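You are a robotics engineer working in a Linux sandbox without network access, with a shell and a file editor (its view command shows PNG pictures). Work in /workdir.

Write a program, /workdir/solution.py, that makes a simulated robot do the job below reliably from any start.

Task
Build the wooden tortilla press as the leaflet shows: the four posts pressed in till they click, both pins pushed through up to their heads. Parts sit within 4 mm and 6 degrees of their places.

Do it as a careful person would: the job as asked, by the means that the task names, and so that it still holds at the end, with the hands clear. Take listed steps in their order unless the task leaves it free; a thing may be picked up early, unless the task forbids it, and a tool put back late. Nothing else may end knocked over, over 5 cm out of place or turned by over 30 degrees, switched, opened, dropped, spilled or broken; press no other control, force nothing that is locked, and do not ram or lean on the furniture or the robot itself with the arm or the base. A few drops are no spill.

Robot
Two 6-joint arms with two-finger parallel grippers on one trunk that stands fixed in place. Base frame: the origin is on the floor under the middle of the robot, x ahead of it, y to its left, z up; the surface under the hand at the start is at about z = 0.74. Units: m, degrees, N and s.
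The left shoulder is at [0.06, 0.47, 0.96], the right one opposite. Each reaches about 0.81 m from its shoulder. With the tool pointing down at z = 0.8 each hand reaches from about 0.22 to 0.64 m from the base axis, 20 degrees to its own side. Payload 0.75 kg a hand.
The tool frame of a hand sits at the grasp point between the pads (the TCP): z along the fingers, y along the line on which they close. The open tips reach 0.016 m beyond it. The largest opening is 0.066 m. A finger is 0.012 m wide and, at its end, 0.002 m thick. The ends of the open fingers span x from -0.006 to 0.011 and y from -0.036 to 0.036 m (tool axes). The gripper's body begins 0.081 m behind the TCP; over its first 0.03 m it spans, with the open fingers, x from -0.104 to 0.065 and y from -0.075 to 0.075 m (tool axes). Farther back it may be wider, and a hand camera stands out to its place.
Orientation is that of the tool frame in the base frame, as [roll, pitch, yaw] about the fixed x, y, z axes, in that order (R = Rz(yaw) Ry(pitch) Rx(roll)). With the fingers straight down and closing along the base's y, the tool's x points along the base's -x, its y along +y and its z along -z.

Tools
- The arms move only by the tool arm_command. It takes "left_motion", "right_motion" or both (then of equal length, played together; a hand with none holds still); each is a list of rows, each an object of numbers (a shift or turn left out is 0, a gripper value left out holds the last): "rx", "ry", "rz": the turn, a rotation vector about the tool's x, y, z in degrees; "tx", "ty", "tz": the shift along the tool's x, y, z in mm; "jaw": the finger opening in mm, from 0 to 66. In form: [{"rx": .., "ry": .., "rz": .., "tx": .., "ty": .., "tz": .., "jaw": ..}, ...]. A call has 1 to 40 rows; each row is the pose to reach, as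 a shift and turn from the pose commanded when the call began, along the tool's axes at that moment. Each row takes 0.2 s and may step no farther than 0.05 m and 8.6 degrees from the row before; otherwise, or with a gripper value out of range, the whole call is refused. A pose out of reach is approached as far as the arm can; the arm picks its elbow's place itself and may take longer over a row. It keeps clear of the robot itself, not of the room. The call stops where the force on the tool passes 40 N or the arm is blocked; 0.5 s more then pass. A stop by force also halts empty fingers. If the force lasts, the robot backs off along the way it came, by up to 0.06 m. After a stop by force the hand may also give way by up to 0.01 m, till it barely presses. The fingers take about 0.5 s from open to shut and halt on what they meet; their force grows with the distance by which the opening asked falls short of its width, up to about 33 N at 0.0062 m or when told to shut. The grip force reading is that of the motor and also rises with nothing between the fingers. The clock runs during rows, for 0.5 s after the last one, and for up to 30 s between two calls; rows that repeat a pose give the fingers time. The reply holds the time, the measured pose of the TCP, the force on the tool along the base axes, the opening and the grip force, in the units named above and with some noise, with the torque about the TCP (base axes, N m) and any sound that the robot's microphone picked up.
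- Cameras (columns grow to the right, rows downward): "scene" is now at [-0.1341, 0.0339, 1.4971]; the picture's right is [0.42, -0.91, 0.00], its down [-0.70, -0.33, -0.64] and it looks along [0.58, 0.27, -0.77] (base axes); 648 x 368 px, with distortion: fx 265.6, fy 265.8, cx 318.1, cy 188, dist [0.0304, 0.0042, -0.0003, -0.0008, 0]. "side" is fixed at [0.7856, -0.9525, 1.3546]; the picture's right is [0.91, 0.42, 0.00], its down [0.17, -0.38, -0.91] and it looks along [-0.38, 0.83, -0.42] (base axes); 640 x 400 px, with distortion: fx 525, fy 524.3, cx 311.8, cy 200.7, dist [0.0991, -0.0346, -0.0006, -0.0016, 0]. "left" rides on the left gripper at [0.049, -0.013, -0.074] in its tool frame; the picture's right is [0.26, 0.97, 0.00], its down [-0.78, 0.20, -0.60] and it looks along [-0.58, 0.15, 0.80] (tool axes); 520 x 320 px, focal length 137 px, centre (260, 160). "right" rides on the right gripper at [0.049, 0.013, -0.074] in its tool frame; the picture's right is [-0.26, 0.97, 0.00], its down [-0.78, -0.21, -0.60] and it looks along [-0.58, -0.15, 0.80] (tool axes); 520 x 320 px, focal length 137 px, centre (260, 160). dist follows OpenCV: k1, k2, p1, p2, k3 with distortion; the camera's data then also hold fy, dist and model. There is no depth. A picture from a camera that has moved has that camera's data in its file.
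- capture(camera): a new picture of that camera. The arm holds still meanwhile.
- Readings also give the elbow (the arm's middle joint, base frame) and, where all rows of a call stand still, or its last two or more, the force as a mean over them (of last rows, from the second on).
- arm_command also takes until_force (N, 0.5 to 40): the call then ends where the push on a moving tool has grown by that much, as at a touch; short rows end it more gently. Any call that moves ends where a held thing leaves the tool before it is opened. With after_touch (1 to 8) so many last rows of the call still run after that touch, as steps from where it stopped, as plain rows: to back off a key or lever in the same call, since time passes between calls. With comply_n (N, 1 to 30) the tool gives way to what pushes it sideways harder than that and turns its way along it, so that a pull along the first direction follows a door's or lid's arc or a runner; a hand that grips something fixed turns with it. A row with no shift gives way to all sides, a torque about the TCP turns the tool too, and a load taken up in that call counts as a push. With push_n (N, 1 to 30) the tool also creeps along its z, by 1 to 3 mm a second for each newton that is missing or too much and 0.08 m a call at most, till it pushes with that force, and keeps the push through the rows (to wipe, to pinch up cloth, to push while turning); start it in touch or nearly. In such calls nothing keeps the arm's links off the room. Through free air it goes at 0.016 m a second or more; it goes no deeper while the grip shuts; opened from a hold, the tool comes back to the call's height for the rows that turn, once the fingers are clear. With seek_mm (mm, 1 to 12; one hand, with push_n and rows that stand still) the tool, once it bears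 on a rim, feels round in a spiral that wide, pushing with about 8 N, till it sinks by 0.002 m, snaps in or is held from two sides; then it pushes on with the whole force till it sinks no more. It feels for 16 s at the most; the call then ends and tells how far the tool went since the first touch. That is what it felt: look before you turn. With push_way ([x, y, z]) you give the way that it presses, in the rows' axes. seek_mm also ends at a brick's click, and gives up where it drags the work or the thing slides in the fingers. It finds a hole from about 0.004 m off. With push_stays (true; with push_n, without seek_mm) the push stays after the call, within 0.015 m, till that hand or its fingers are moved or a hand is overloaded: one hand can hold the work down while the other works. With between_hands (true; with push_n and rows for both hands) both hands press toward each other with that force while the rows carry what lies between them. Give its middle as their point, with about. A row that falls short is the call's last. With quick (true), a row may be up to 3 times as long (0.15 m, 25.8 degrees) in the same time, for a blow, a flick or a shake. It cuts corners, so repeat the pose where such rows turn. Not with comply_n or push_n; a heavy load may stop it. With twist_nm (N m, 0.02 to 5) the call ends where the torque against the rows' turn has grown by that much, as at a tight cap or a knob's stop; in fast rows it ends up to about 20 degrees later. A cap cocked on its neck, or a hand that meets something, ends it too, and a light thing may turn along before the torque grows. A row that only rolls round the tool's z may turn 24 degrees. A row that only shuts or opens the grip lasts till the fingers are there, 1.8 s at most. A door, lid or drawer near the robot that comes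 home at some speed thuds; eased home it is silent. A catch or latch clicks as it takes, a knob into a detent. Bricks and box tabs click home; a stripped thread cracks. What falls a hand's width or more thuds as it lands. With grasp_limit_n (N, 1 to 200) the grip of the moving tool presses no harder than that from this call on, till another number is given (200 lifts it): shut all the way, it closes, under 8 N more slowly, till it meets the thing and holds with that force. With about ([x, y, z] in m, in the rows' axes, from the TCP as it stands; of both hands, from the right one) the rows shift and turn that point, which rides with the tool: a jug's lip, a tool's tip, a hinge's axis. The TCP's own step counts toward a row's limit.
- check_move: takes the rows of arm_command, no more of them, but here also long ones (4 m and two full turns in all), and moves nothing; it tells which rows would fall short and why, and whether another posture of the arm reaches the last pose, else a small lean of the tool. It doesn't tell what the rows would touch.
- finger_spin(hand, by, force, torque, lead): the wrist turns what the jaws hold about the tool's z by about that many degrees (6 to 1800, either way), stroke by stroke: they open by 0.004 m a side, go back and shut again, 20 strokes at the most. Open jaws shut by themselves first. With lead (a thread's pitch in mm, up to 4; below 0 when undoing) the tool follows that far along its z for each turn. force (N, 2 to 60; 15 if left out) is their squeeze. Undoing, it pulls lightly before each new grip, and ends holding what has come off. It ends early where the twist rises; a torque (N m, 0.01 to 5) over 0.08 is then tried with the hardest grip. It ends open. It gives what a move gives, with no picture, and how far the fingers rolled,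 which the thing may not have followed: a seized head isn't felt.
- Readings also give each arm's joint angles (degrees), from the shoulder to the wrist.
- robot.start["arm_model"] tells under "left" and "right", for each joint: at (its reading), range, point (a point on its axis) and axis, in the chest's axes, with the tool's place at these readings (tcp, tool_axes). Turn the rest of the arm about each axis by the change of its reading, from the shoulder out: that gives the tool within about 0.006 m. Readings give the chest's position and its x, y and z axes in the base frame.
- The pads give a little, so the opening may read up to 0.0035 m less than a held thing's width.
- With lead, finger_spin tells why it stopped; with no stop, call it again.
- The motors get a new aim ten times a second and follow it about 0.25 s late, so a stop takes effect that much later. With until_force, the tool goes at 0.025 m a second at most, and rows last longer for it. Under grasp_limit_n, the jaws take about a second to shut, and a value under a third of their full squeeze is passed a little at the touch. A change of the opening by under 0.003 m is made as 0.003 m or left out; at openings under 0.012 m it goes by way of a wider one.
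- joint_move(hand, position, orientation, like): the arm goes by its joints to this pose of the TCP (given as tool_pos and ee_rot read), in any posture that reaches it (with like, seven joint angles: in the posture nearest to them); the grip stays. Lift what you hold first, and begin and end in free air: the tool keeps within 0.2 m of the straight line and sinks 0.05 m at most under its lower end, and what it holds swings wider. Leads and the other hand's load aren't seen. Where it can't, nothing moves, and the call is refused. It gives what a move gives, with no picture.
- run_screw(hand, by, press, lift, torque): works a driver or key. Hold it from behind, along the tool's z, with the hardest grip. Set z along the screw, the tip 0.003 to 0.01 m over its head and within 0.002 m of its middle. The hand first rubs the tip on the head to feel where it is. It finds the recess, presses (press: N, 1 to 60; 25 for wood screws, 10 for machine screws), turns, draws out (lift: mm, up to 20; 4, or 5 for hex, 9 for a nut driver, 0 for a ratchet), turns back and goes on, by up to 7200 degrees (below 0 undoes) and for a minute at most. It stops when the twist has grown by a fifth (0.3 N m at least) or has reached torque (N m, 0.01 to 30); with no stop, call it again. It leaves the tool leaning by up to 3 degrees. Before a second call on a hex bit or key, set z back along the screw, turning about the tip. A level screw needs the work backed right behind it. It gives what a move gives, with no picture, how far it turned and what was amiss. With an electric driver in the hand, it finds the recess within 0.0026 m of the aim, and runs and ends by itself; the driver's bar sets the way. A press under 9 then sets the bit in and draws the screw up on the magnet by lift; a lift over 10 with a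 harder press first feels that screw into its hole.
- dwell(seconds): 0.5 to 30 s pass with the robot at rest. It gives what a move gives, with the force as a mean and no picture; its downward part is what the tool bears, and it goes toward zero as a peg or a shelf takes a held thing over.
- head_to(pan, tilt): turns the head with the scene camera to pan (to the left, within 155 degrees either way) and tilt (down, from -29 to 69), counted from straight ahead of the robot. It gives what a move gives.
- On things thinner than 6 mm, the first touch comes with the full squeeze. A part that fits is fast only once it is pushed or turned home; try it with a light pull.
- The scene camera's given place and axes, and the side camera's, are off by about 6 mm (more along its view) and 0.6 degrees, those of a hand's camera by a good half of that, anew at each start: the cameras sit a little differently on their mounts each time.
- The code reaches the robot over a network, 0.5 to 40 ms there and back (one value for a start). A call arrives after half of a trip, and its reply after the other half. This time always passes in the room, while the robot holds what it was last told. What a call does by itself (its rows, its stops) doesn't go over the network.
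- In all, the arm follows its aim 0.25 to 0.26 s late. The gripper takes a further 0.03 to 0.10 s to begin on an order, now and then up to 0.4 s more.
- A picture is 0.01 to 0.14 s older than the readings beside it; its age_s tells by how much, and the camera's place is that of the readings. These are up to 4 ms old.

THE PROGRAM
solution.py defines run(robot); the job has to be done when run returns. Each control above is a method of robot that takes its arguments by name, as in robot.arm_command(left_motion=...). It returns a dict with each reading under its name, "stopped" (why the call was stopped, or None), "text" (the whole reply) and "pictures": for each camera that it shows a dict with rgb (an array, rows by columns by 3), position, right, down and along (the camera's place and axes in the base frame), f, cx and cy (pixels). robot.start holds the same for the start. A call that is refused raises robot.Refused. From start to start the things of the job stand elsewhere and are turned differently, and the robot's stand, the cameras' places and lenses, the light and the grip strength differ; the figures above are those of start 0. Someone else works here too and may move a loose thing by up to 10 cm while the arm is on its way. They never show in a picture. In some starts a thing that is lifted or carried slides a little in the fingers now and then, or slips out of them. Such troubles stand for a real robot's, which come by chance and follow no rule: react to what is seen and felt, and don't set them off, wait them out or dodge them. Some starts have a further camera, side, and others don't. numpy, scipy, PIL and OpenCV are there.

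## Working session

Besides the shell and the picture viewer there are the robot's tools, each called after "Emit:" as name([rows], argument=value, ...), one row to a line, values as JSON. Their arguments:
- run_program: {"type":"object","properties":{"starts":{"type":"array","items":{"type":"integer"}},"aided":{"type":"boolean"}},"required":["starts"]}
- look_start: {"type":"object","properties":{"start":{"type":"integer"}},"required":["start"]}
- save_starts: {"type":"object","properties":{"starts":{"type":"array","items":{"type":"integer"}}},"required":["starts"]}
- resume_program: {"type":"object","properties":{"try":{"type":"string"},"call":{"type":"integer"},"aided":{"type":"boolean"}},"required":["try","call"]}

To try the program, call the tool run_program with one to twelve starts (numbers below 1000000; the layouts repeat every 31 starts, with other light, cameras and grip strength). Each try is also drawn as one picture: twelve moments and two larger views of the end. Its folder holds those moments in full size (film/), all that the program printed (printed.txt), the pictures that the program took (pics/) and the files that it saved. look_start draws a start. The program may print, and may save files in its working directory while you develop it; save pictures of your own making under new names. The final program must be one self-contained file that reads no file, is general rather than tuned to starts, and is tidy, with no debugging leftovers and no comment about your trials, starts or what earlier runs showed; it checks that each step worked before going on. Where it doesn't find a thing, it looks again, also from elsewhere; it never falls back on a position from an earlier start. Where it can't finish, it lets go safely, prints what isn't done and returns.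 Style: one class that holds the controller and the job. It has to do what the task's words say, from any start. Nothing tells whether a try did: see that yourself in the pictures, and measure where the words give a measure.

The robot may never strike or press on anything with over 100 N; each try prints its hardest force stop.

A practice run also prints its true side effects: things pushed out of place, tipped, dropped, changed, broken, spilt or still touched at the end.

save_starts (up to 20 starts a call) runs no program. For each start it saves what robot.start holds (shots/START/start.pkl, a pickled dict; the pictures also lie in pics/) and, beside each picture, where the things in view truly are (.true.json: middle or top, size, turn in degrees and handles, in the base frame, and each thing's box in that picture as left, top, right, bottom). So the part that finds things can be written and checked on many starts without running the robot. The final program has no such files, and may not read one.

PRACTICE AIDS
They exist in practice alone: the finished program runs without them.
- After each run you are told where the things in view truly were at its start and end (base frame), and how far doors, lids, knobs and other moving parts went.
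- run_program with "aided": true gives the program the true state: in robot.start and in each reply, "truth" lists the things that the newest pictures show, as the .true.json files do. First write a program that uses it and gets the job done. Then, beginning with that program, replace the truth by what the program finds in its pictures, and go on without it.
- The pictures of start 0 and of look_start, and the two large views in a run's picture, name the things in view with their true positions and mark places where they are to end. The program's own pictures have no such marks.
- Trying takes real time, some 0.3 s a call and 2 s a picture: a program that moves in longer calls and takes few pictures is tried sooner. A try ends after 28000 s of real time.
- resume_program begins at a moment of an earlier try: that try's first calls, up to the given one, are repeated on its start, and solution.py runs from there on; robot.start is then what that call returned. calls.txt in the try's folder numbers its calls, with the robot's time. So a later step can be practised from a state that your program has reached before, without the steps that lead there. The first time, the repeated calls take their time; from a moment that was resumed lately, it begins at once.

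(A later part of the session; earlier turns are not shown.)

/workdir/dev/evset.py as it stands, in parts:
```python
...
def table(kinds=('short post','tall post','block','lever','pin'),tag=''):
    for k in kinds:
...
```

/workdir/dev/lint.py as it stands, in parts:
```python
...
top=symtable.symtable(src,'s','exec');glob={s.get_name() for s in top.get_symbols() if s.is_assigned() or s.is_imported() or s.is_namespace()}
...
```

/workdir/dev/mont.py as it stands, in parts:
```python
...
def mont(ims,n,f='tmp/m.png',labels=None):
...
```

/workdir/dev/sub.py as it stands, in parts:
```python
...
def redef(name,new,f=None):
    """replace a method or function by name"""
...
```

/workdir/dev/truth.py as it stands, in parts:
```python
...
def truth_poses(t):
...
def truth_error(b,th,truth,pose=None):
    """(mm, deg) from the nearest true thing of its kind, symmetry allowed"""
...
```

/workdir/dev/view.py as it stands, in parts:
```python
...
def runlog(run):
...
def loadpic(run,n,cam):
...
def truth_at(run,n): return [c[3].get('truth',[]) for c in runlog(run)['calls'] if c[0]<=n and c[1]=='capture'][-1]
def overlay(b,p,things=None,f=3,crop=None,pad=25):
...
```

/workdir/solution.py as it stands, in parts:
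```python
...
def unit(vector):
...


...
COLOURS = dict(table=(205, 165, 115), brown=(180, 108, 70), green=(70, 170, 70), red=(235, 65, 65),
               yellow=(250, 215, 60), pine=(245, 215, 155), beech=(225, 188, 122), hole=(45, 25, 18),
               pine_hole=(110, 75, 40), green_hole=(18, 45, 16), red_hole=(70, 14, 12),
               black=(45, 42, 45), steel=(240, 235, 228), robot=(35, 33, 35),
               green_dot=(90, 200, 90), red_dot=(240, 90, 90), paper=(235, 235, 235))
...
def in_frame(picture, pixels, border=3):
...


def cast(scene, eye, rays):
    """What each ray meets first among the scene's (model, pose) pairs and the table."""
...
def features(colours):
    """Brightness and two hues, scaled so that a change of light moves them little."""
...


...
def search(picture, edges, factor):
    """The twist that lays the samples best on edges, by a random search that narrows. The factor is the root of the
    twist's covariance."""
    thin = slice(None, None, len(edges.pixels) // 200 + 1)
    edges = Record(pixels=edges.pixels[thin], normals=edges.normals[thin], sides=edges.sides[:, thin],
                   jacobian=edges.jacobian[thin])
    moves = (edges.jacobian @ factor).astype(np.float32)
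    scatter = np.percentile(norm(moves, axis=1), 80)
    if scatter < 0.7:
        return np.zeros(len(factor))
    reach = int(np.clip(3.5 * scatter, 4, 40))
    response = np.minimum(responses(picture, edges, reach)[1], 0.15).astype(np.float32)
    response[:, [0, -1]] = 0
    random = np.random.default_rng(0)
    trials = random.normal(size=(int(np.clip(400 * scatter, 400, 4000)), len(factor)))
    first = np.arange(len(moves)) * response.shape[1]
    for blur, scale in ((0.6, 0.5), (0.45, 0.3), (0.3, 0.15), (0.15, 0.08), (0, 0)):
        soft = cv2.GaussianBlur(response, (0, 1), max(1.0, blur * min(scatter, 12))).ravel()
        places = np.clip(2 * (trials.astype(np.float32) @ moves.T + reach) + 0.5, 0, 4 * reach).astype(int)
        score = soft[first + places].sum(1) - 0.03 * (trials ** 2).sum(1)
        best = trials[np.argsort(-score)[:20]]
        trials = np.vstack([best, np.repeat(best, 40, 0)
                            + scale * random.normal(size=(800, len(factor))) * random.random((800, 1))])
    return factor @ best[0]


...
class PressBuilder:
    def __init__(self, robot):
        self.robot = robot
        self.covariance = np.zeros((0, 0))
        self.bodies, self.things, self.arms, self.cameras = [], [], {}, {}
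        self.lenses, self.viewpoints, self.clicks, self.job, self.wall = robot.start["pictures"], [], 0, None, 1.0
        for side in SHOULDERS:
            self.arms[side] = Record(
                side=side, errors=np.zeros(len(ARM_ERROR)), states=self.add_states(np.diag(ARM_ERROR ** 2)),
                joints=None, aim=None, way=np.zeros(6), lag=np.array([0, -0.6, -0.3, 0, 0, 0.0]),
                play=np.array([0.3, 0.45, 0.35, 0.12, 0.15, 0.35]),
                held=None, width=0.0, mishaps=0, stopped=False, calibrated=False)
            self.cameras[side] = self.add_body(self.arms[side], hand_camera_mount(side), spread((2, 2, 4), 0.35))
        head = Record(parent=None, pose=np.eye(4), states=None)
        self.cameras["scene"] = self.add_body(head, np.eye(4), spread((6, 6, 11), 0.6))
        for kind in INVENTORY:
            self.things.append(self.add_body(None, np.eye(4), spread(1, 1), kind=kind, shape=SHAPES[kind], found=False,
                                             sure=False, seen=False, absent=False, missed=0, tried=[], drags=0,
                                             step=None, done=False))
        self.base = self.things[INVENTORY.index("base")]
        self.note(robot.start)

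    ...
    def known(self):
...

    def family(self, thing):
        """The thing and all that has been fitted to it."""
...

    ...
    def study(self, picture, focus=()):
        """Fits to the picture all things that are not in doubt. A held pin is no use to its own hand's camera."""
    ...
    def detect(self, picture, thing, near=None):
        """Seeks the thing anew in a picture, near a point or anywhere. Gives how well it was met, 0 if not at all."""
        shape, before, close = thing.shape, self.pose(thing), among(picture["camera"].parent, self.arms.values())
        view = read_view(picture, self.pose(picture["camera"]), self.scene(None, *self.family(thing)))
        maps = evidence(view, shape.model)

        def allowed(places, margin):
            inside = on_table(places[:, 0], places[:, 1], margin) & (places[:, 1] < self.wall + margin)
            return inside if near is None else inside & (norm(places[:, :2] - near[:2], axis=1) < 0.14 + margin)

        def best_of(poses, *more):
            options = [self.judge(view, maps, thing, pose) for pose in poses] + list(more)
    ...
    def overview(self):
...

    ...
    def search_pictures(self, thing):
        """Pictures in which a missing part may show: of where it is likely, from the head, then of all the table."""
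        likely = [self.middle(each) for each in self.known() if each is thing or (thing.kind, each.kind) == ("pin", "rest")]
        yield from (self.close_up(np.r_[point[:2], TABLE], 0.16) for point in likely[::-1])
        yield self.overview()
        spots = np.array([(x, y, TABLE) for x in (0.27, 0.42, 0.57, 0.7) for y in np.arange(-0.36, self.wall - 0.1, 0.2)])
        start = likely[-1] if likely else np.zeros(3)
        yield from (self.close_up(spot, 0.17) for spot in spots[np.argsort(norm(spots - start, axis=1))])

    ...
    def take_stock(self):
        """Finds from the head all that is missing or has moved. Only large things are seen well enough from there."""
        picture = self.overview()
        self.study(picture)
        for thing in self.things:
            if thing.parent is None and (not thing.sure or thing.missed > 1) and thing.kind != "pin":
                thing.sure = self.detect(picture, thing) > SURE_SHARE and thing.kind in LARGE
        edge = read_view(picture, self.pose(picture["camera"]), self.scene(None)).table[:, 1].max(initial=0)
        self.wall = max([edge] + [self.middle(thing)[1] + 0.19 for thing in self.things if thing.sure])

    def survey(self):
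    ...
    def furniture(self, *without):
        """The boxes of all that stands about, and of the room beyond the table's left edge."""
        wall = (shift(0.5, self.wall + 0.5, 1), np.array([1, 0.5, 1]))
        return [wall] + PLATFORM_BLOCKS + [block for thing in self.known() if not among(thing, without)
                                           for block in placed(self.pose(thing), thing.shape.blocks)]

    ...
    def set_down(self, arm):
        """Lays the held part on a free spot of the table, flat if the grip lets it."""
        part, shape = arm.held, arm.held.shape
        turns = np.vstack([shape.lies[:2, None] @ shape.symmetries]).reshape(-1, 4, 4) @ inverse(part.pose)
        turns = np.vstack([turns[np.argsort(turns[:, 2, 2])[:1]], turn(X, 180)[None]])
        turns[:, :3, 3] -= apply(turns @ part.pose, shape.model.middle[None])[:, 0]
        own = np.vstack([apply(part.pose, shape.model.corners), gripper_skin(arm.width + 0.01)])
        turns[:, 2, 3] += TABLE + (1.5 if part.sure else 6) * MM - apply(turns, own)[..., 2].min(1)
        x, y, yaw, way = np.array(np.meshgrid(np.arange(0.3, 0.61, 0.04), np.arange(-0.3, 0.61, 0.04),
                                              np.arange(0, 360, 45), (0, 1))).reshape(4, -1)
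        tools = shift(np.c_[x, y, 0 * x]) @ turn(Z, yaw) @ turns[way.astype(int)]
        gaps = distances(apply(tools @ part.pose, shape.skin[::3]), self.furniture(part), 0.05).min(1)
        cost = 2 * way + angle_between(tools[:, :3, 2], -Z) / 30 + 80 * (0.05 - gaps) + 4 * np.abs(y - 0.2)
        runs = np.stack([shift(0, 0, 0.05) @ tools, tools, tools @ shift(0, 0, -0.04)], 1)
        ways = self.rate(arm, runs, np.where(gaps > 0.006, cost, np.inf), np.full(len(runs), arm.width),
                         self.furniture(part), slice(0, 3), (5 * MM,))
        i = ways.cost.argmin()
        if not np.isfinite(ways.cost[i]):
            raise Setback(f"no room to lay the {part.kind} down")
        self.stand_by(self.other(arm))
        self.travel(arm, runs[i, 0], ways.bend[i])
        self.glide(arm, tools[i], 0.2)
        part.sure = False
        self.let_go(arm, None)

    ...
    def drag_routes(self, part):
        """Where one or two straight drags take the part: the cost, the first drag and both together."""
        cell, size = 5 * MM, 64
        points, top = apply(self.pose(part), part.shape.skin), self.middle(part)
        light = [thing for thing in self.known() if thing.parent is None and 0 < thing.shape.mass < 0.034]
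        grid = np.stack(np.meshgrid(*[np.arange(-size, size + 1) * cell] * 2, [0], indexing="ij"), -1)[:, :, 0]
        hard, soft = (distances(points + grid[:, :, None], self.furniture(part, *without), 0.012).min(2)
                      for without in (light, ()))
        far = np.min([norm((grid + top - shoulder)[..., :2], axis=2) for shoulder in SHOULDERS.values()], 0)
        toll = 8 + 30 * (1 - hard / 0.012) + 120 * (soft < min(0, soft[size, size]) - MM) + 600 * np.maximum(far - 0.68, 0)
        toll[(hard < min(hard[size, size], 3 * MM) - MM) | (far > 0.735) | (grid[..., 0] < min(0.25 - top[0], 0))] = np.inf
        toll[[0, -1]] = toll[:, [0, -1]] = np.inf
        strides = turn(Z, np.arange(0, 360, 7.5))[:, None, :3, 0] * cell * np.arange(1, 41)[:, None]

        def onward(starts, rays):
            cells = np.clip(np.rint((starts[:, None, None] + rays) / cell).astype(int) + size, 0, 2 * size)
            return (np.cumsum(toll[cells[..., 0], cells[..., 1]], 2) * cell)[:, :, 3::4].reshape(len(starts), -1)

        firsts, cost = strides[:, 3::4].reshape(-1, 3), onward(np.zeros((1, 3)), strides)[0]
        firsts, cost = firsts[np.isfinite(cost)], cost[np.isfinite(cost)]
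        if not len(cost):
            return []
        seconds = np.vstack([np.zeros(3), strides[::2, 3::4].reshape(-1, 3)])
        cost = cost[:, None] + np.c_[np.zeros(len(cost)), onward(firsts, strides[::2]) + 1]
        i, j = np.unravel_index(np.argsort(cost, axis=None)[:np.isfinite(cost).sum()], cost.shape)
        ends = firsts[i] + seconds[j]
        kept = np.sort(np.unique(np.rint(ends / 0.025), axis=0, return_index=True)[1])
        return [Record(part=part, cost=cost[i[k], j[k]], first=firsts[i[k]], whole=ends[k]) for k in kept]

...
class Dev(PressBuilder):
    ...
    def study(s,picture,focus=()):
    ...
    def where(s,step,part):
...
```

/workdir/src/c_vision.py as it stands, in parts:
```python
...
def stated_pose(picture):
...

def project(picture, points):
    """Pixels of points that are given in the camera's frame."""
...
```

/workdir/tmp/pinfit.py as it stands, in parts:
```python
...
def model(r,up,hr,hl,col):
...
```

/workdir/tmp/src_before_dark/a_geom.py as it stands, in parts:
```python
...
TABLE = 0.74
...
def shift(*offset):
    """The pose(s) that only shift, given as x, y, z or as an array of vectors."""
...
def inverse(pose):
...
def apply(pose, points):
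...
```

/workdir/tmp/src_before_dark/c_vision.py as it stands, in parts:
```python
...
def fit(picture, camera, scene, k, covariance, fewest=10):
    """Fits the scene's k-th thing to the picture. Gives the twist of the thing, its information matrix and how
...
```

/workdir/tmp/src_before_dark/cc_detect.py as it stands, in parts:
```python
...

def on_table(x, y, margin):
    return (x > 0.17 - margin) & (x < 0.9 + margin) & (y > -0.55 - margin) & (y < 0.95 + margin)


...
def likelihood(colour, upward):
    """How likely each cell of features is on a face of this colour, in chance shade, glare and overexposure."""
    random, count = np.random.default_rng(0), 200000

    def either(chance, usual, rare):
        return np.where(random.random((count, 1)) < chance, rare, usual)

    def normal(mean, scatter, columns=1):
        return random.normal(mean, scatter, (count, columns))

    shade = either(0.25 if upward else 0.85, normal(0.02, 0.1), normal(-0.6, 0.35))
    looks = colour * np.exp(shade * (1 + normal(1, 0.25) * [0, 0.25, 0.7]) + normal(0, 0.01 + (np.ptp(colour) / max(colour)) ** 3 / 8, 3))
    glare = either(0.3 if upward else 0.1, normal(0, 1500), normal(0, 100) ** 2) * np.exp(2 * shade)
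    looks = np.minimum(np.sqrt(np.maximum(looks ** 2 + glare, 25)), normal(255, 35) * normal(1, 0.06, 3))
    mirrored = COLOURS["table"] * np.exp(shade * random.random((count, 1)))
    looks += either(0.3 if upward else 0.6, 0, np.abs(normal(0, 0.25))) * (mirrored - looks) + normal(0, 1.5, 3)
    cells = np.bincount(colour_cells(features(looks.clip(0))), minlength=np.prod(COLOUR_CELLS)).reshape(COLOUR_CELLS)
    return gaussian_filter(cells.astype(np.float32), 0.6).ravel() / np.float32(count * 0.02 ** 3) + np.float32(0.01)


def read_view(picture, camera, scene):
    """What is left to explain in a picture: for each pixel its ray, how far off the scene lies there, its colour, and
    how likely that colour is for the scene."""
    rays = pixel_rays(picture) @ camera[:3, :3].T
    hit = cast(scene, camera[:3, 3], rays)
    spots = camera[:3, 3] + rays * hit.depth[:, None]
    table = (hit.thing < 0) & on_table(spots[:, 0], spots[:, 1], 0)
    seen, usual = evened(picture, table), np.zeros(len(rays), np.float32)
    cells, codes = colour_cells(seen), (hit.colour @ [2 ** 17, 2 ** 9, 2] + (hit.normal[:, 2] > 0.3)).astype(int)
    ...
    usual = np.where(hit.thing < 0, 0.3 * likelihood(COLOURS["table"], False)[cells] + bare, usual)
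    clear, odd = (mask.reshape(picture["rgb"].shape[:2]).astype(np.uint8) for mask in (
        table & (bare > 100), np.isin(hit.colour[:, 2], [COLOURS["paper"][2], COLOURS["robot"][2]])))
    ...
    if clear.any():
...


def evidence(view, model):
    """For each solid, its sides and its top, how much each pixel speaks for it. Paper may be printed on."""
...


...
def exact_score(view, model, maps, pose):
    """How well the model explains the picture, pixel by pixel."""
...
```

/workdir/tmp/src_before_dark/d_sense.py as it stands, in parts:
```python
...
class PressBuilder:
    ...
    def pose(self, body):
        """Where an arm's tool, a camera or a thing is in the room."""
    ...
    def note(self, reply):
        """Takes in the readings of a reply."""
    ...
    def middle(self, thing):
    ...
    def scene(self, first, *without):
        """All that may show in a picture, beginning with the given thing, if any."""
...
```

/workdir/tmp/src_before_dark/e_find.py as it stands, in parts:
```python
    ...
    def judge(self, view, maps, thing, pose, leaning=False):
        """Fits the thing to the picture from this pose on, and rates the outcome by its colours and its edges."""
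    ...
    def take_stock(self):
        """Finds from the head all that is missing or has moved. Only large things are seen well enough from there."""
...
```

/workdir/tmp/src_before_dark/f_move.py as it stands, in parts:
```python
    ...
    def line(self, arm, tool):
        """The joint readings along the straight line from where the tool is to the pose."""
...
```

View /workdir/tmp/m.png

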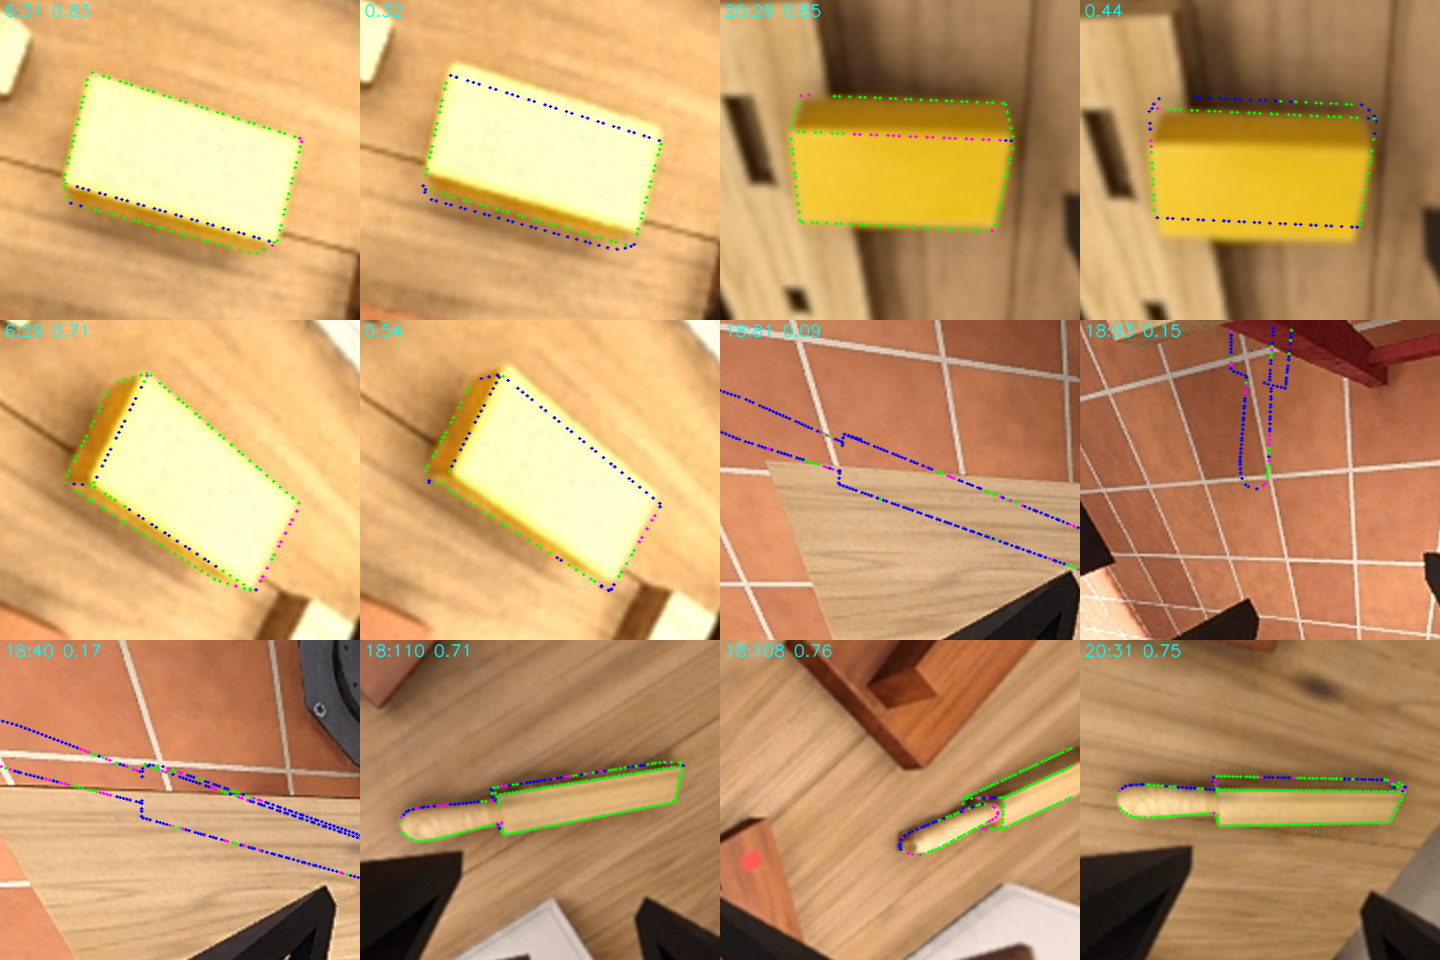

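```bash
cd /workdir && grep -nE "lever|ATTEMPT|take_stock" runs/018_start18/log.txt | head -60 | cut -c1-170; for s in 0 19 5 6 17 20 11 4; do grep -m1 "detect lever" runs/018_start$s/log.txt; done
```

```text
1:  0     0 ATTEMPT green post 1
2:  3     4 take_stock
15:  4     4   detect lever 0.00  
46: 32    77 locate lever
48: 35    85   detect lever 0.00  
50: 37    90   detect lever 0.00  
53: 40    98   detect lever 0.51 [ 287.4 -284.2  752. ] [875mm 158d]
54: 40    98 confirm lever
57: 42   105   detect lever 0.63 [ 286.3 -282.6  752. ] [874mm 21d]
59: 44   111   detect lever 0.68 [ 281.2 -292.4  752. ] [885mm 159d]
61: 46   116   look right lever:0.16/183[885mm 159d]
64: 48   120   look right lever:0.16/189[885mm 159d]
67: 50   123   look right lever:0.16/183[885mm 159d]
82: 66   170 locate lever
83: 66   170 confirm lever
85: 68   174   detect lever 0.00  
87: 70   176   detect lever 0.00  
89: 74   185   detect lever 0.00  
91: 76   189   detect lever 0.74 [375.7  60.2 752. ] [524mm 163d]
92: 76   189 confirm lever
94: 78   195   detect lever 0.00  
97: 81   201   detect lever 0.48 [ 292.8 -316.7  752. ] [903mm 21d]
98: 81   201 confirm lever
100: 83   207   detect lever 0.00  
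102: 85   210   detect lever 0.00  
104: 87   214   detect lever 0.00  
106: 89   218   detect lever 0.00  
108: 91   221   detect lever 0.47 [ 458.1 -546.7  751.8] [1086mm 105d]
109: 91   221 confirm lever
111: 93   227   detect lever 0.76 [ 428.5 -414.4  755. ] [960mm 133d]
113: 95   230   detect lever 0.00  
115: 97   234   detect lever 0.00  
117: 99   238   detect lever 0.00  
119:101   242   detect lever 0.00  
122:103   245   detect lever 0.00  
124:106   254   detect lever 0.00  
126:108   258   detect lever 0.78 [597.6 531.2 751.6] [15mm 1d]
127:108   258 confirm lever
130:110   263   detect lever 0.72 [600.9 534.9 751. ] [13mm 1d]
161:157   317 ATTEMPT green post 2
204:221   408 ATTEMPT red post 1
238:271   484 ATTEMPT red post 2
270:319   547 ATTEMPT top plate
294:352   587 ATTEMPT pin of the plate
324:387   628 ATTEMPT pin of the plate
343:412   655 ATTEMPT pressure block
374:458   718 ATTEMPT lever
375:458   718 pick lever left
376:460   724   look left *lever:0.91/193(1.1mm 0.2d)
377:462   725   look left *lever:0.88/192(0.3mm 0.1d)
380:469   732   look left *lever:0.78/148(1.7mm 0.9d)
381:469   732 approach left lever
382:471   736   look left *lever:0.82/145(0.3mm 0.2d) *base:0.98/54(0.3mm 0.0d)
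385:473   738   look left *lever:0.81/142(0.2mm 0.1d) *base:0.76/24(0.0mm 0.0d)
389:477   741   look left *lever:0.77/139(5.8mm 3.8d) *base:0.82/35(0.2mm 0.1d)
391:479   744   look left *lever:0.84/135(1.4mm 0.3d) *base:0.81/16(0.1mm 0.0d)
395:483   747   look left *lever:0.83/134(0.3mm 0.1d) *base:0.91/30(0.3mm 0.1d)
397:486   750   look left *lever:0.80/136(1.3mm 0.2d) *base:0.95/36(0.3mm 0.1d)
399:489   752   look left *lever:0.80/134(1.0mm 0.1d) *base:0.89/36(0.4mm 0.2d)
403:495   760   look left *lever:0.82/287(3.0mm 0.5d) *base:0.97/148(0.7mm 0.1d)
  4     5   detect lever 0.76 [593.  587.2 751.8] [4mm 0d]
  4     5   detect lever 0.84 [559.2 555.5 751.9] [7mm 0d]
  4     4   detect lever 0.90 [564.  508.9 752. ] [10mm 1d]
  4     4   detect lever 0.76 [625.8 406.  752. ] [8mm 0d]
  4     5   detect lever 0.84 [668.7 490.2 751.7] [9mm 0d]
  4     5   detect lever 0.78 [530.7 655.  751.7] [19mm 0d]
  4     5   detect lever 0.81 [577.5 275.6 752. ] [10mm 0d]
  4     5   detect lever 0.86 [635.4 351.8 751.8] [21mm 1d]
```

```bash
cd /workdir && cat > tmp/t5.py <<'E'
from dev.view import *
run='018_start18';ims=[]
for n,m in ((4,4),(40,42),(42,44),(44,46),(93,95),(76,78)):
    b,p,foc=at(run,n);b2=at(run,m)[0];L=[t for t in b.things if t.kind=='lever'][0];L2=[t for t in b2.things if t.kind=='lever'][0]
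    L.pose=L2.pose;L.found=L2.found;im=overlay(b,p,[L] if L.found else [b.base],1) ;ims.append(cv2.resize(im,(520,320)))
mont(ims,3)
E
./py tmp/t5.py
```

```text
(no output)
```

View /workdir/tmp/m.png

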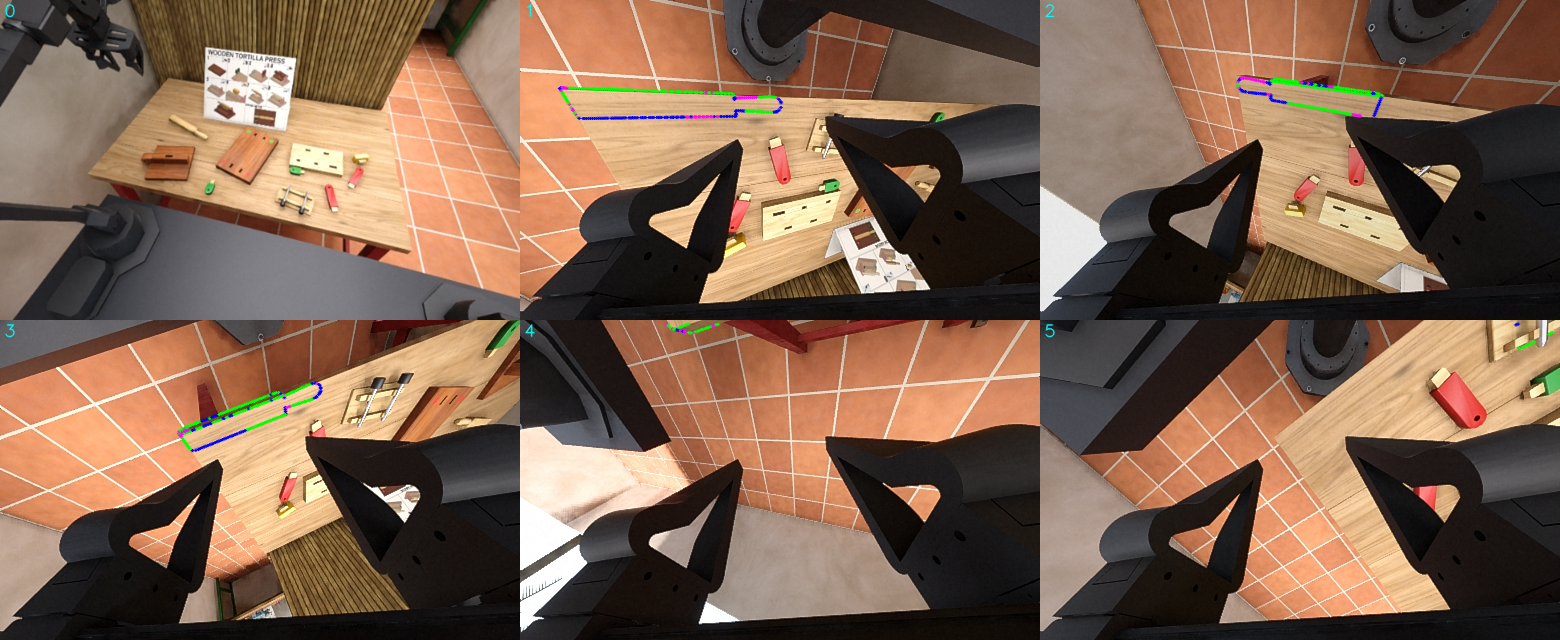

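```bash
cd /workdir && cat > tmp/t6.py <<'E'
from dev.view import *
run='018_start18';b,p,foc=at(run,20 if 20 in runlog(run)['snaps'] else 22);_,p,_=at(run,4);p['camera']=b.cameras['scene']
L=[t for t in b.things if t.kind=='lever'][0]
view=read_view(p,b.pose(p['camera']),b.scene(None,L));maps=evidence(view,L.shape.model)
tt=[t for t in truth_at(run,4) if t['name']=='press lever'][0];P=truth_poses(tt)[1][0];print(tt)
for P in (P,shift(b.middle(b.base)*0)@P):
    r=b.judge(view,maps,L,P);print(r.score,getattr(r,'share',0),exact_score(view,L.shape.model,maps,r.pose) if r.score else 0)
H,W=p['rgb'].shape[:2]
ims=[p['rgb'][...,::-1]]+[cv2.applyColorMap(np.clip(128+42*m.reshape(H,W),0,255).astype(np.uint8),cv2.COLORMAP_JET) for m in maps[0]]
mont([cv2.resize(i[60:300,80:560],None,fx=1.6,fy=1.6) for i in ims],2)
print(p['rgb'][135:165:3,215:250:5].tolist())
E
./py tmp/t6.py
```

```text
{'name': 'press lever', 'centre': [0.612, 0.528, 0.752], 'size': [0.246, 0.03, 0.024], 'yaw': 69.0, 'tilt': 0, 'foot_top_z': [0.74, 0.764]}
944.202592996566 0.8726578129046697 1063.26
944.202592996566 0.8726578129046697 1063.26
[[[226, 186, 123], [235, 195, 137], [188, 148, 100], [188, 148, 102], [197, 155, 110], [199, 158, 113], [205, 163, 117]], [[169, 132, 82], [233, 194, 132], [246, 206, 145], [199, 159, 110], [198, 156, 110], [194, 153, 106], [194, 151, 104]], [[116, 85, 49], [141, 106, 59], [243, 203, 139], [252, 214, 153], [208, 167, 115], [194, 152, 103], [205, 162, 113]], [[155, 117, 78], [130, 96, 60], [137, 101, 55], [246, 206, 143], [254, 214, 153], [224, 184, 131], [200, 157, 110]], [[178, 137, 93], [167, 128, 86], [141, 105, 68], [120, 85, 41], [245, 207, 149], [255, 226, 168], [222, 183, 130]], [[190, 148, 101], [184, 142, 96], [159, 121, 80], [137, 101, 64], [127, 94, 53], [221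, 185, 134], [245, 209, 150]], [[211, 170, 126], [211, 168, 122], [191, 150, 107], [171, 131, 89], [158, 122, 83], [93, 61, 28], [206, 170, 117]], [[182, 141, 97], [190, 149, 102], [203, 163, 119], [212, 172, 130], [199, 159, 117], [170, 133, 93], [121, 88, 52]], [[201, 159, 114], [203, 162, 116], [199, 159, 115], [193, 151, 107], [191, 150, 103], [190, 149, 103], [181, 142, 100]], [[190, 149, 102], [201, 159, 115], [209, 169, 125], [209, 169, 124], [213, 171, 124], [203, 162, 113], [198, 155, 111]]]
```

```bash
cd /workdir && cat > dev/stock.py <<'E'
import sys
from dev.view import *
def first_scene(run):
    fs=sorted(glob.glob(f'/workdir/runs/{run}/pics/*_scene.png'),key=lambda f:int(os.path.basename(f).split('_')[0]));L=runlog(run)
    n=[c[0] for c in L['calls'] if c[1]=='capture' and c[2]['camera']=='scene'][0];s=int(run.split('start')[1])%31
    st=pickle.load(open(f'/workdir/shots/{s}/start.pkl','rb'));st['pictures']=L.get('lenses',st['pictures'])
    b=PressBuilder(Record(start=st))
    for c in L['calls']:
        if c[0]<n and c[1]!='capture': b.note(c[3])
    p=loadpic(run,n,'scene');p['camera']=b.cameras['scene'];p['camera'].parent.pose=stated_pose(p);b.overview=lambda:p
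    return b,p,truth_at(run,n)
if __name__=='__main__':
  for run in sys.argv[1:]:
    b,p,T=first_scene(run);J=PressBuilder.judge
    def judge(s,view,maps,thing,pose,leaning=False):
        r=J(s,view,maps,thing,pose,leaning)
        if thing.kind==os.environ.get('K') and r.score: print('    ',round(r.score),round(r.share,2),r.fit.count,r.pose[:2,3],np.round(truth_error(s,thing,T,r.pose)))
        return r
    PressBuilder.judge=judge;t0=time.time();b.take_stock();PressBuilder.judge=J
    print(run,'%.0fs'%(time.time()-t0),' '.join('%s%s:%s'%(t.kind[:5],'!'*int(t.sure),'%.0f/%.0f'%truth_error(b,t,T) if t.found else 'NO') for t in b.things if t.kind!='pin'),flush=True);_=runlog(run).clear()
E
K=lever ./py dev/stock.py 018_start18
```

```text
     110 0.14 130 [ 0.5 -0.4] [944.  65.]
     36 0.14 123 [ 0.3 -0.4] [959. 127.]
     196 0.22 126 [ 0.3 -0.4] [944. 111.]
     105 0.15 133 [ 0.5 -0.4] [944. 107.]
     88 0.14 115 [ 0.6 -0.4] [929.  69.]
     118 0.18 102 [ 0.4 -0.4] [922. 111.]
     89 0.15 100 [ 0.7 -0.4] [917.  68.]
     877 0.84 87 [0.6 0.6] [10.  0.]
     523 0.63 85 [0.6 0.4] [ 16. 180.]
     893 0.84 87 [0.6 0.6] [9. 0.]
018_start18 12s base!:8/0 plate!:8/0 leafl!:999/999 board!:999/999 tall :7/1 tall :9/1 short:8/0 short:14/88 block:8/1 rest!:999/999 lever:9/0
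```

```bash
cd /workdir && cat > tmp/t7.py <<'E'
from dev.stock import *
ims=[];labs=[]
for run in ['018_start%d'%s for s in (18,0,19,5,6,17,20,11,4)]+['017_start%d'%s for s in (1,7,8)]:
    try: b,p,T=first_scene(run)
    except Exception as e: print(run,e);continue
    cam=b.pose(p['camera']);S=280;xs=1.15-np.arange(int(1.1*S))/S;ys=1.05-np.arange(int(1.75*S))/S
    G=np.stack([*np.meshgrid(xs,ys,indexing='ij'),np.full((len(xs),len(ys)),TABLE)],-1);px=project(p,apply(inverse(cam),G.reshape(-1,3))).reshape(len(xs),len(ys),2).astype(np.float32)
    im=cv2.remap(p['rgb'][...,::-1].copy(),px,None,cv2.INTER_LINEAR)
    v=read_view(p,cam,b.scene(None));P=lambda q:np.c_[(1.05-q[:,1])*S,(1.15-q[:,0])*S].astype(np.int32)
    cv2.polylines(im,[cv2.convexHull(P(v.table))],True,(255,0,0),1)
    for x in (.2,.4,.6,.8,1): cv2.line(im,(0,int((1.15-x)*S)),(12,int((1.15-x)*S)),(0,255,0))
    for y in (-.6,-.4,-.2,0,.2,.4,.6,.8,1): cv2.line(im,(int((1.05-y)*S),0),(int((1.05-y)*S),12+12*(y==0)),(0,255,0))
    ims.append(im);labs.append(run);runlog(run).clear()
mont(ims,3,labels=labs)
E
./py tmp/t7.py
```

```text
(no output)
```

View /workdir/tmp/m.png

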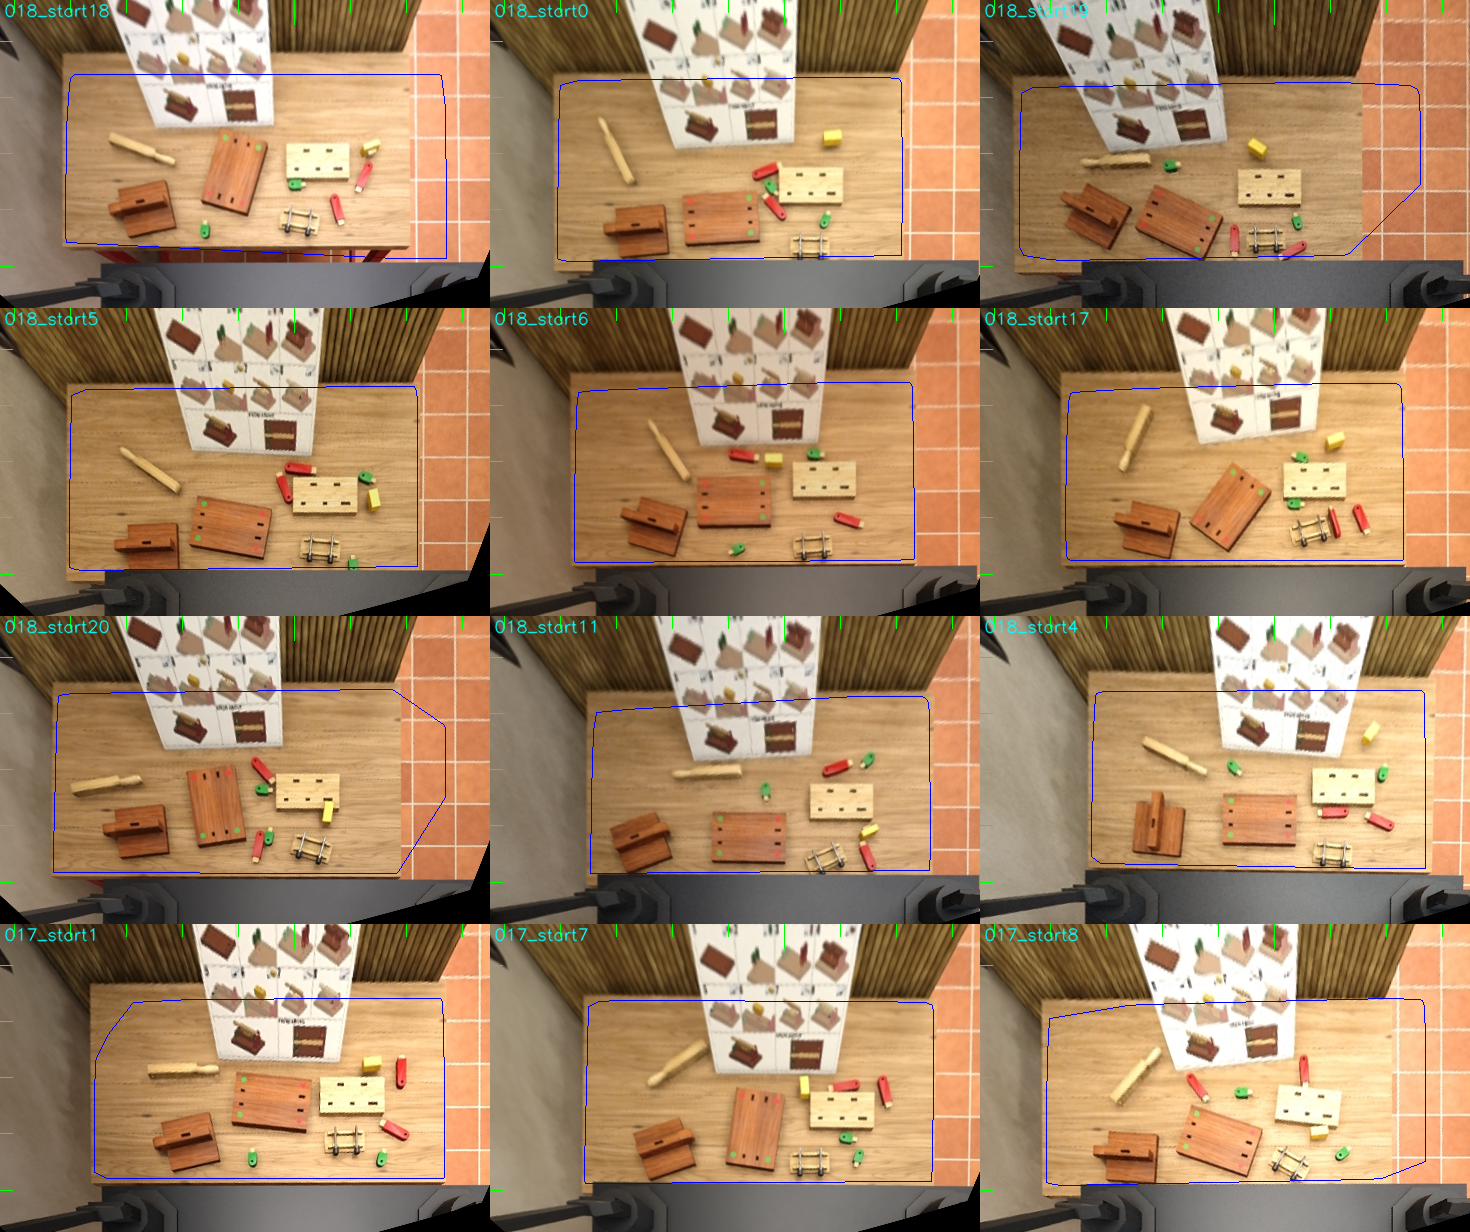

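```bash
cd /workdir && cat > tmp/ed4.py <<'E'
from dev.sub import *
redef('on_table','''
def within(bounds, places, margin=0.0):
    return ((places[..., :2] > bounds[0] - margin) & (places[..., :2] < bounds[1] + margin)).all(-1)


def find_table(picture, camera, scene):
    """The lowest and highest x and y of the table: the rectangle that holds most of its colour and least of others."""
    axes = np.arange(0.15, 1.1, 0.005), np.arange(-0.8, 1.1, 0.005)
    spots = np.stack(np.meshgrid(*axes, [TABLE], indexing="ij"), -1)[:, :, 0]
    pixels = project(picture, apply(inverse(camera), spots)).astype(np.float32)
    seen = features(cv2.remap(cv2.blur(picture["rgb"].astype(np.float32), (3, 3)), pixels, None, cv2.INTER_LINEAR))
    hit = cast(scene, camera[:3, 3], unit(spots - camera[:3, 3]).reshape(-1, 3))
    shows = in_frame(picture, pixels) & (hit.thing < 0).reshape(spots.shape[:2])
    inner = within(np.array([[0.3, -0.25], [0.8, 0.6]]), spots)
    miss = (seen - np.median(seen[inner & shows], 0)) / (0.13, 0.06, 0.07)
    votes = np.where(shows, np.exp(-0.5 * (miss ** 2).sum(2)) - 0.25, 0.01)
    bounds = []
    for values, profile in zip(axes, (votes[:, inner.any(0)].sum(1), votes[inner.any(1)].sum(0))):
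        sums = np.cumsum(profile)
        bounds.append(values[list(np.unravel_index(np.triu(sums - sums[:, None]).argmax(), (len(sums),) * 2))])
    return np.transpose(bounds)
''')
sub("def read_view(picture, camera, scene):","def read_view(picture, camera, scene, bounds):")
sub("    table = (hit.thing < 0) & on_table(spots[:, 0], spots[:, 1], 0)\n","    table = (hit.thing < 0) & within(bounds, spots, -0.015)\n")
s=open('src/cc_detect.py').read();a=s.index('    clear, odd = (mask.reshape');z=s.index('def evidence(')
s=s[:a]+'''    odd = np.isin(hit.colour[:, 2], [COLOURS["paper"][2], COLOURS["robot"][2]]).reshape(picture["rgb"].shape[:2])
    trusted = within(bounds, spots, -0.005) > cv2.dilate(odd.astype(np.uint8), np.ones((9, 9))).ravel()
    return Record(picture=picture, camera=camera, rays=rays, depth=hit.depth, cells=cells, usual=usual + 0.1,
                  most=np.where(trusted, 3, 0.2))


'''+s[z:];open('src/cc_detect.py','w').write(s)
sub('self.scene(None, *self.family(thing)))','self.scene(None, *self.family(thing)), self.table)')
sub('''            inside = on_table(places[:, 0], places[:, 1], margin) & (places[:, 1] < self.wall + margin)
''','''            inside = within(self.table, places, margin)
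''')
sub('''        picture = self.overview()
        self.study(picture)
        for thing''','''        picture = self.overview()
        self.study(picture)
        if not self.known():
            self.table = find_table(picture, self.pose(picture["camera"]), self.scene(None))
        for thing''')
sub('''        edge = read_view(picture, self.pose(picture["camera"]), self.scene(None)).table[:, 1].max(initial=0)
        self.wall = max([edge] + [self.middle(thing)[1] + 0.19 for thing in self.things if thing.sure])
''','''        self.table = find_table(picture, self.pose(picture["camera"]), self.scene(None))
''')
sub('''self.lenses, self.viewpoints, self.clicks, self.job, self.wall = robot.start["pictures"], [], 0, None, 1.0''','''self.lenses, self.viewpoints, self.clicks, self.job = robot.start["pictures"], [], 0, None
        self.table = np.array([[0.0, -1.0], [1.0, 1.0]])''')
sub("shift(0.5, self.wall + 0.5, 1)","shift(0.5, self.table[1, 1] + 0.5, 1)")
sub('''        spots = np.array([(x, y, TABLE) for x in (0.27, 0.42, 0.57, 0.7) for y in np.arange(-0.36, self.wall - 0.1, 0.2)])
''','''        spots = np.array([(x, y, TABLE) for x in np.linspace(self.table[0, 0] + 0.08, 0.7, 4)
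                          for y in np.linspace(*self.table[:, 1] + (0.12, -0.15), 6)])
''')
sub("(grid[..., 0] < min(0.25 - top[0], 0))]","edge]")
sub('''        toll[(hard <''','''        edge = ~within([np.minimum(np.maximum(self.table[0] + 0.05, (0.25, -1)), top[:2] - cell), self.table[1]], grid + top)
        toll[(hard <''')
sub('''np.where(gaps > 0.006, cost, np.inf)''','''np.where((gaps > 0.006) & inside, cost, np.inf)''')
sub('''        runs = np.stack([shift(0, 0, 0.05) @ tools, tools, tools @ shift(0, 0, -0.04)], 1)
''','''        inside = within(self.table, np.c_[x, y], -0.02 - shape.model.radius)
        runs = np.stack([shift(0, 0, 0.05) @ tools, tools, tools @ shift(0, 0, -0.04)], 1)
''')
sub('''        best = trials[np.argsort(-score)[:20]]
''','''        best = np.vstack([trials[np.argsort(-score)[:19]], np.zeros(len(factor))])
''')
sub('''    return gaussian_filter(cells.astype(np.float32), 0.6).ravel() / np.float32(count * 0.02 ** 3) + np.float32(0.01)''','''    return (gaussian_filter(cells.astype(np.float32), 0.6).ravel() / (count * 0.02 ** 3) + 0.01).astype(np.float16)''')
E
./py tmp/ed4.py; ./mk; ./py dev/lint.py solution.py | grep -v 'unused local'; sed -i 's/v=read_view(p,cam,b.scene(None));/B=find_table(p,cam,b.scene(None));print(run,B.ravel()*1e3,(B[1]-B[0])*1e3);/; s/cv2.convexHull(P(v.table))/P(np.array([B[0],[B[0,0],B[1,1]],B[1],[B[1,0],B[0,1]]]))/' tmp/t7.py; ./py tmp/t7.py
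```

```text
unused global GIVE
unused global OFFSETS
self attrs undefined set()
methods unused set()
fields unused {'force'}
018_start18 [ 270. -430.  955.  830.] [ 685. 1260.]
018_start0 [ 225. -435.  880.  825.] [ 655. 1260.]
018_start19 [ 220. -315.  870.  935.] [ 650. 1250.]
018_start5 [ 215. -450.  875.  815.] [ 660. 1265.]
018_start6 [ 230. -475.  915.  765.] [ 685. 1240.]
018_start17 [ 230. -475.  915.  765.] [ 685. 1240.]
018_start20 [ 220. -385.  905.  870.] [ 685. 1255.]
018_start11 [ 230. -535.  875.  710.] [ 645. 1245.]
018_start4 [ 240. -585.  945.  670.] [ 705. 1255.]
017_start1 [ 225. -565.  885.  730.] [ 660. 1295.]
017_start7 [ 225. -545.  840.  725.] [ 615. 1270.]
017_start8 [ 225. -555.  875.  835.] [ 650. 1390.]
```

```bash
cd /workdir && cat > tmp/t8.py <<'E'
from dev.stock import *
np.set_printoptions(precision=2)
for run in ['017_start8','017_start1','018_start19','018_start11']:
    b,p,T=first_scene(run);cam=b.pose(p['camera'])
    axes = np.arange(0.3, 0.8, 0.005), np.r_[-0.65:-.25:.03,0,.3,.6:1:.04]
    spots = np.stack(np.meshgrid(*axes, [TABLE], indexing="ij"), -1)[:, :, 0]
    px = project(p, apply(inverse(cam), spots)).astype(np.float32);c=np.median(cv2.remap(p['rgb'].astype(np.float32),px,None,1),0)
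    print(run)
    for y,k in zip(axes[1],c): print('  %.2f'%y,k.round(),features(k))
E
./py tmp/t8.py | awk '{printf "%s | ", $0} NR%3==0 {print ""}'
```

```text
017_start8 |   -0.65 [254. 174. 125.] [1.85 0.4  0.25] |   -0.62 [254. 178. 127.] [1.86 0.38 0.25] | 
  -0.59 [243. 194. 154.] [1.87 0.23 0.19] |   -0.56 [255. 189. 140.] [1.87 0.31 0.23] |   -0.53 [254. 195. 145.] [1.88 0.28 0.23] | 
  -0.50 [254. 197. 148.] [1.88 0.27 0.23] |   -0.47 [254. 200. 151.] [1.88 0.25 0.23] |   -0.44 [255. 247. 219.] [1.94 0.03 0.11] | 
  -0.41 [254. 221. 164.] [1.9  0.15 0.25] |   -0.38 [254. 224. 169.] [1.9  0.13 0.24] |   -0.35 [254. 223. 167.] [1.9  0.14 0.24] | 
  -0.32 [253. 223. 168.] [1.9  0.13 0.24] |   -0.29 [254. 222. 167.] [1.9  0.14 0.24] |   -0.26 [253. 220. 163.] [1.9  0.15 0.25] | 
  0.00 [246. 204. 147.] [1.88 0.2  0.26] |   0.30 [238. 165. 109.] [1.83 0.39 0.3 ] |   0.60 [222. 174. 117.] [1.83 0.26 0.31] | 
  0.64 [220. 173. 115.] [1.83 0.25 0.31] |   0.68 [220. 174. 116.] [1.83 0.25 0.31] |   0.72 [215. 170. 114.] [1.82 0.25 0.31] | 
  0.76 [210. 165. 110.] [1.81 0.26 0.31] |   0.80 [205. 161. 105.] [1.8  0.26 0.32] |   0.84 [131. 112.  87.] [1.69 0.15 0.2 ] | 
  0.88 [130. 113.  92.] [1.69 0.14 0.17] |   0.92 [152. 133. 109.] [1.75 0.13 0.17] |   0.96 [159. 142. 118.] [1.76 0.12 0.16] | 
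017_start1 |   -0.65 [253. 171. 117.] [1.85 0.42 0.27] |   -0.62 [254. 173. 119.] [1.85 0.41 0.28] | 
  -0.59 [255. 178. 124.] [1.86 0.38 0.27] |   -0.56 [255. 181. 128.] [1.86 0.36 0.27] |   -0.53 [252. 206. 146.] [1.88 0.21 0.28] | 
  -0.50 [252. 207. 148.] [1.88 0.21 0.27] |   -0.47 [252. 206. 147.] [1.88 0.21 0.27] |   -0.44 [252. 205. 146.] [1.88 0.22 0.27] | 
  -0.41 [249. 199. 143.] [1.87 0.23 0.27] |   -0.38 [249. 191. 134.] [1.87 0.28 0.27] |   -0.35 [246. 195. 138.] [1.87 0.24 0.28] | 
  -0.32 [248. 206. 144.] [1.88 0.2  0.29] |   -0.29 [249. 204. 148.] [1.88 0.21 0.26] |   -0.26 [249. 205. 149.] [1.88 0.2  0.26] | 
  0.00 [220. 153. 102.] [1.8  0.39 0.3 ] |   0.30 [190. 138.  91.] [1.76 0.33 0.31] |   0.60 [163. 122.  76.] [1.72 0.3  0.34] | 
  0.64 [158. 118.  73.] [1.71 0.31 0.34] |   0.68 [153. 113.  68.] [1.69 0.31 0.35] |   0.72 [147. 110.  69.] [1.69 0.3  0.33] | 
  0.76 [89. 70. 52.] [1.56 0.22 0.21] |   0.80 [97. 79. 60.] [1.59 0.19 0.21] |   0.84 [112.  97.  76.] [1.65 0.14 0.19] | 
  0.88 [118. 101.  81.] [1.66 0.15 0.17] |   0.92 [119. 102.  82.] [1.66 0.14 0.17] |   0.96 [121. 105.  85.] [1.67 0.13 0.17] | 
018_start19 |   -0.65 [195. 124.  83.] [1.75 0.48 0.28] |   -0.62 [196. 125.  83.] [1.75 0.47 0.28] | 
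  -0.59 [198. 127.  86.] [1.76 0.47 0.27] |   -0.56 [199. 126.  87.] [1.76 0.48 0.26] |   -0.53 [194. 134.  97.] [1.77 0.38 0.24] | 
  -0.50 [205. 135.  90.] [1.77 0.45 0.28] |   -0.47 [207. 135.  92.] [1.78 0.45 0.27] |   -0.44 [209. 137.  93.] [1.78 0.45 0.27] | 
  -0.41 [210. 138.  93.] [1.78 0.45 0.28] |   -0.38 [213. 163. 129.] [1.82 0.27 0.19] |   -0.35 [211. 139.  94.] [1.78 0.44 0.27] | 
  -0.32 [211. 142.  96.] [1.79 0.42 0.28] |   -0.29 [195. 158. 113.] [1.8  0.22 0.27] |   -0.26 [195. 159. 115.] [1.8  0.21 0.26] | 
  0.00 [182. 146. 103.] [1.77 0.22 0.27] |   0.30 [165. 119.  81.] [1.72 0.33 0.28] |   0.60 [144. 111.  71.] [1.69 0.27 0.32] | 
  0.64 [137.  98.  59.] [1.65 0.34 0.35] |   0.68 [135.  97.  59.] [1.65 0.34 0.34] |   0.72 [134.  98.  58.] [1.65 0.33 0.36] | 
  0.76 [144. 109.  68.] [1.68 0.28 0.34] |   0.80 [143. 109.  67.] [1.68 0.28 0.35] |   0.84 [141. 107.  66.] [1.67 0.28 0.35] | 
  0.88 [139. 105.  65.] [1.67 0.29 0.34] |   0.92 [137. 106.  66.] [1.67 0.26 0.34] |   0.96 [99. 85. 67.] [1.61 0.14 0.18] | 
018_start11 |   -0.65 [217. 153. 114.] [1.81 0.36 0.22] |   -0.62 [227. 149. 102.] [1.81 0.45 0.27] | 
  -0.59 [228. 152. 105.] [1.81 0.43 0.26] |   -0.56 [228. 152. 105.] [1.81 0.43 0.26] |   -0.53 [223. 167. 118.] [1.83 0.3  0.27] | 
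  -0.50 [218. 175. 126.] [1.83 0.22 0.26] |   -0.47 [216. 174. 126.] [1.83 0.22 0.26] |   -0.44 [214. 172. 123.] [1.83 0.23 0.26] | 
  -0.41 [213. 172. 124.] [1.83 0.22 0.26] |   -0.38 [212. 170. 122.] [1.82 0.23 0.26] |   -0.35 [212. 170. 121.] [1.82 0.23 0.27] | 
  -0.32 [202. 163. 113.] [1.81 0.23 0.29] |   -0.29 [203. 164. 113.] [1.81 0.23 0.29] |   -0.26 [199. 158. 110.] [1.8  0.24 0.28] | 
  0.00 [187. 134.  94.] [1.76 0.34 0.27] |   0.30 [185. 147. 102.] [1.78 0.24 0.28] |   0.60 [148. 111.  71.] [1.69 0.29 0.32] | 
  0.64 [149. 113.  72.] [1.69 0.28 0.33] |   0.68 [146. 109.  68.] [1.68 0.3  0.34] |   0.72 [101.  87.  68.] [1.61 0.14 0.19] | 
  0.76 [109.  96.  78.] [1.64 0.12 0.17] |   0.80 [123. 110.  93.] [1.69 0.11 0.14] |   0.84 [130. 117.  99.] [1.7  0.11 0.13] | 
  0.88 [132. 119. 100.] [1.71 0.1  0.14] |   0.92 [135. 121. 103.] [1.72 0.1  0.13] |   0.96 [135. 122. 103.] [1.72 0.1  0.14] | 
```

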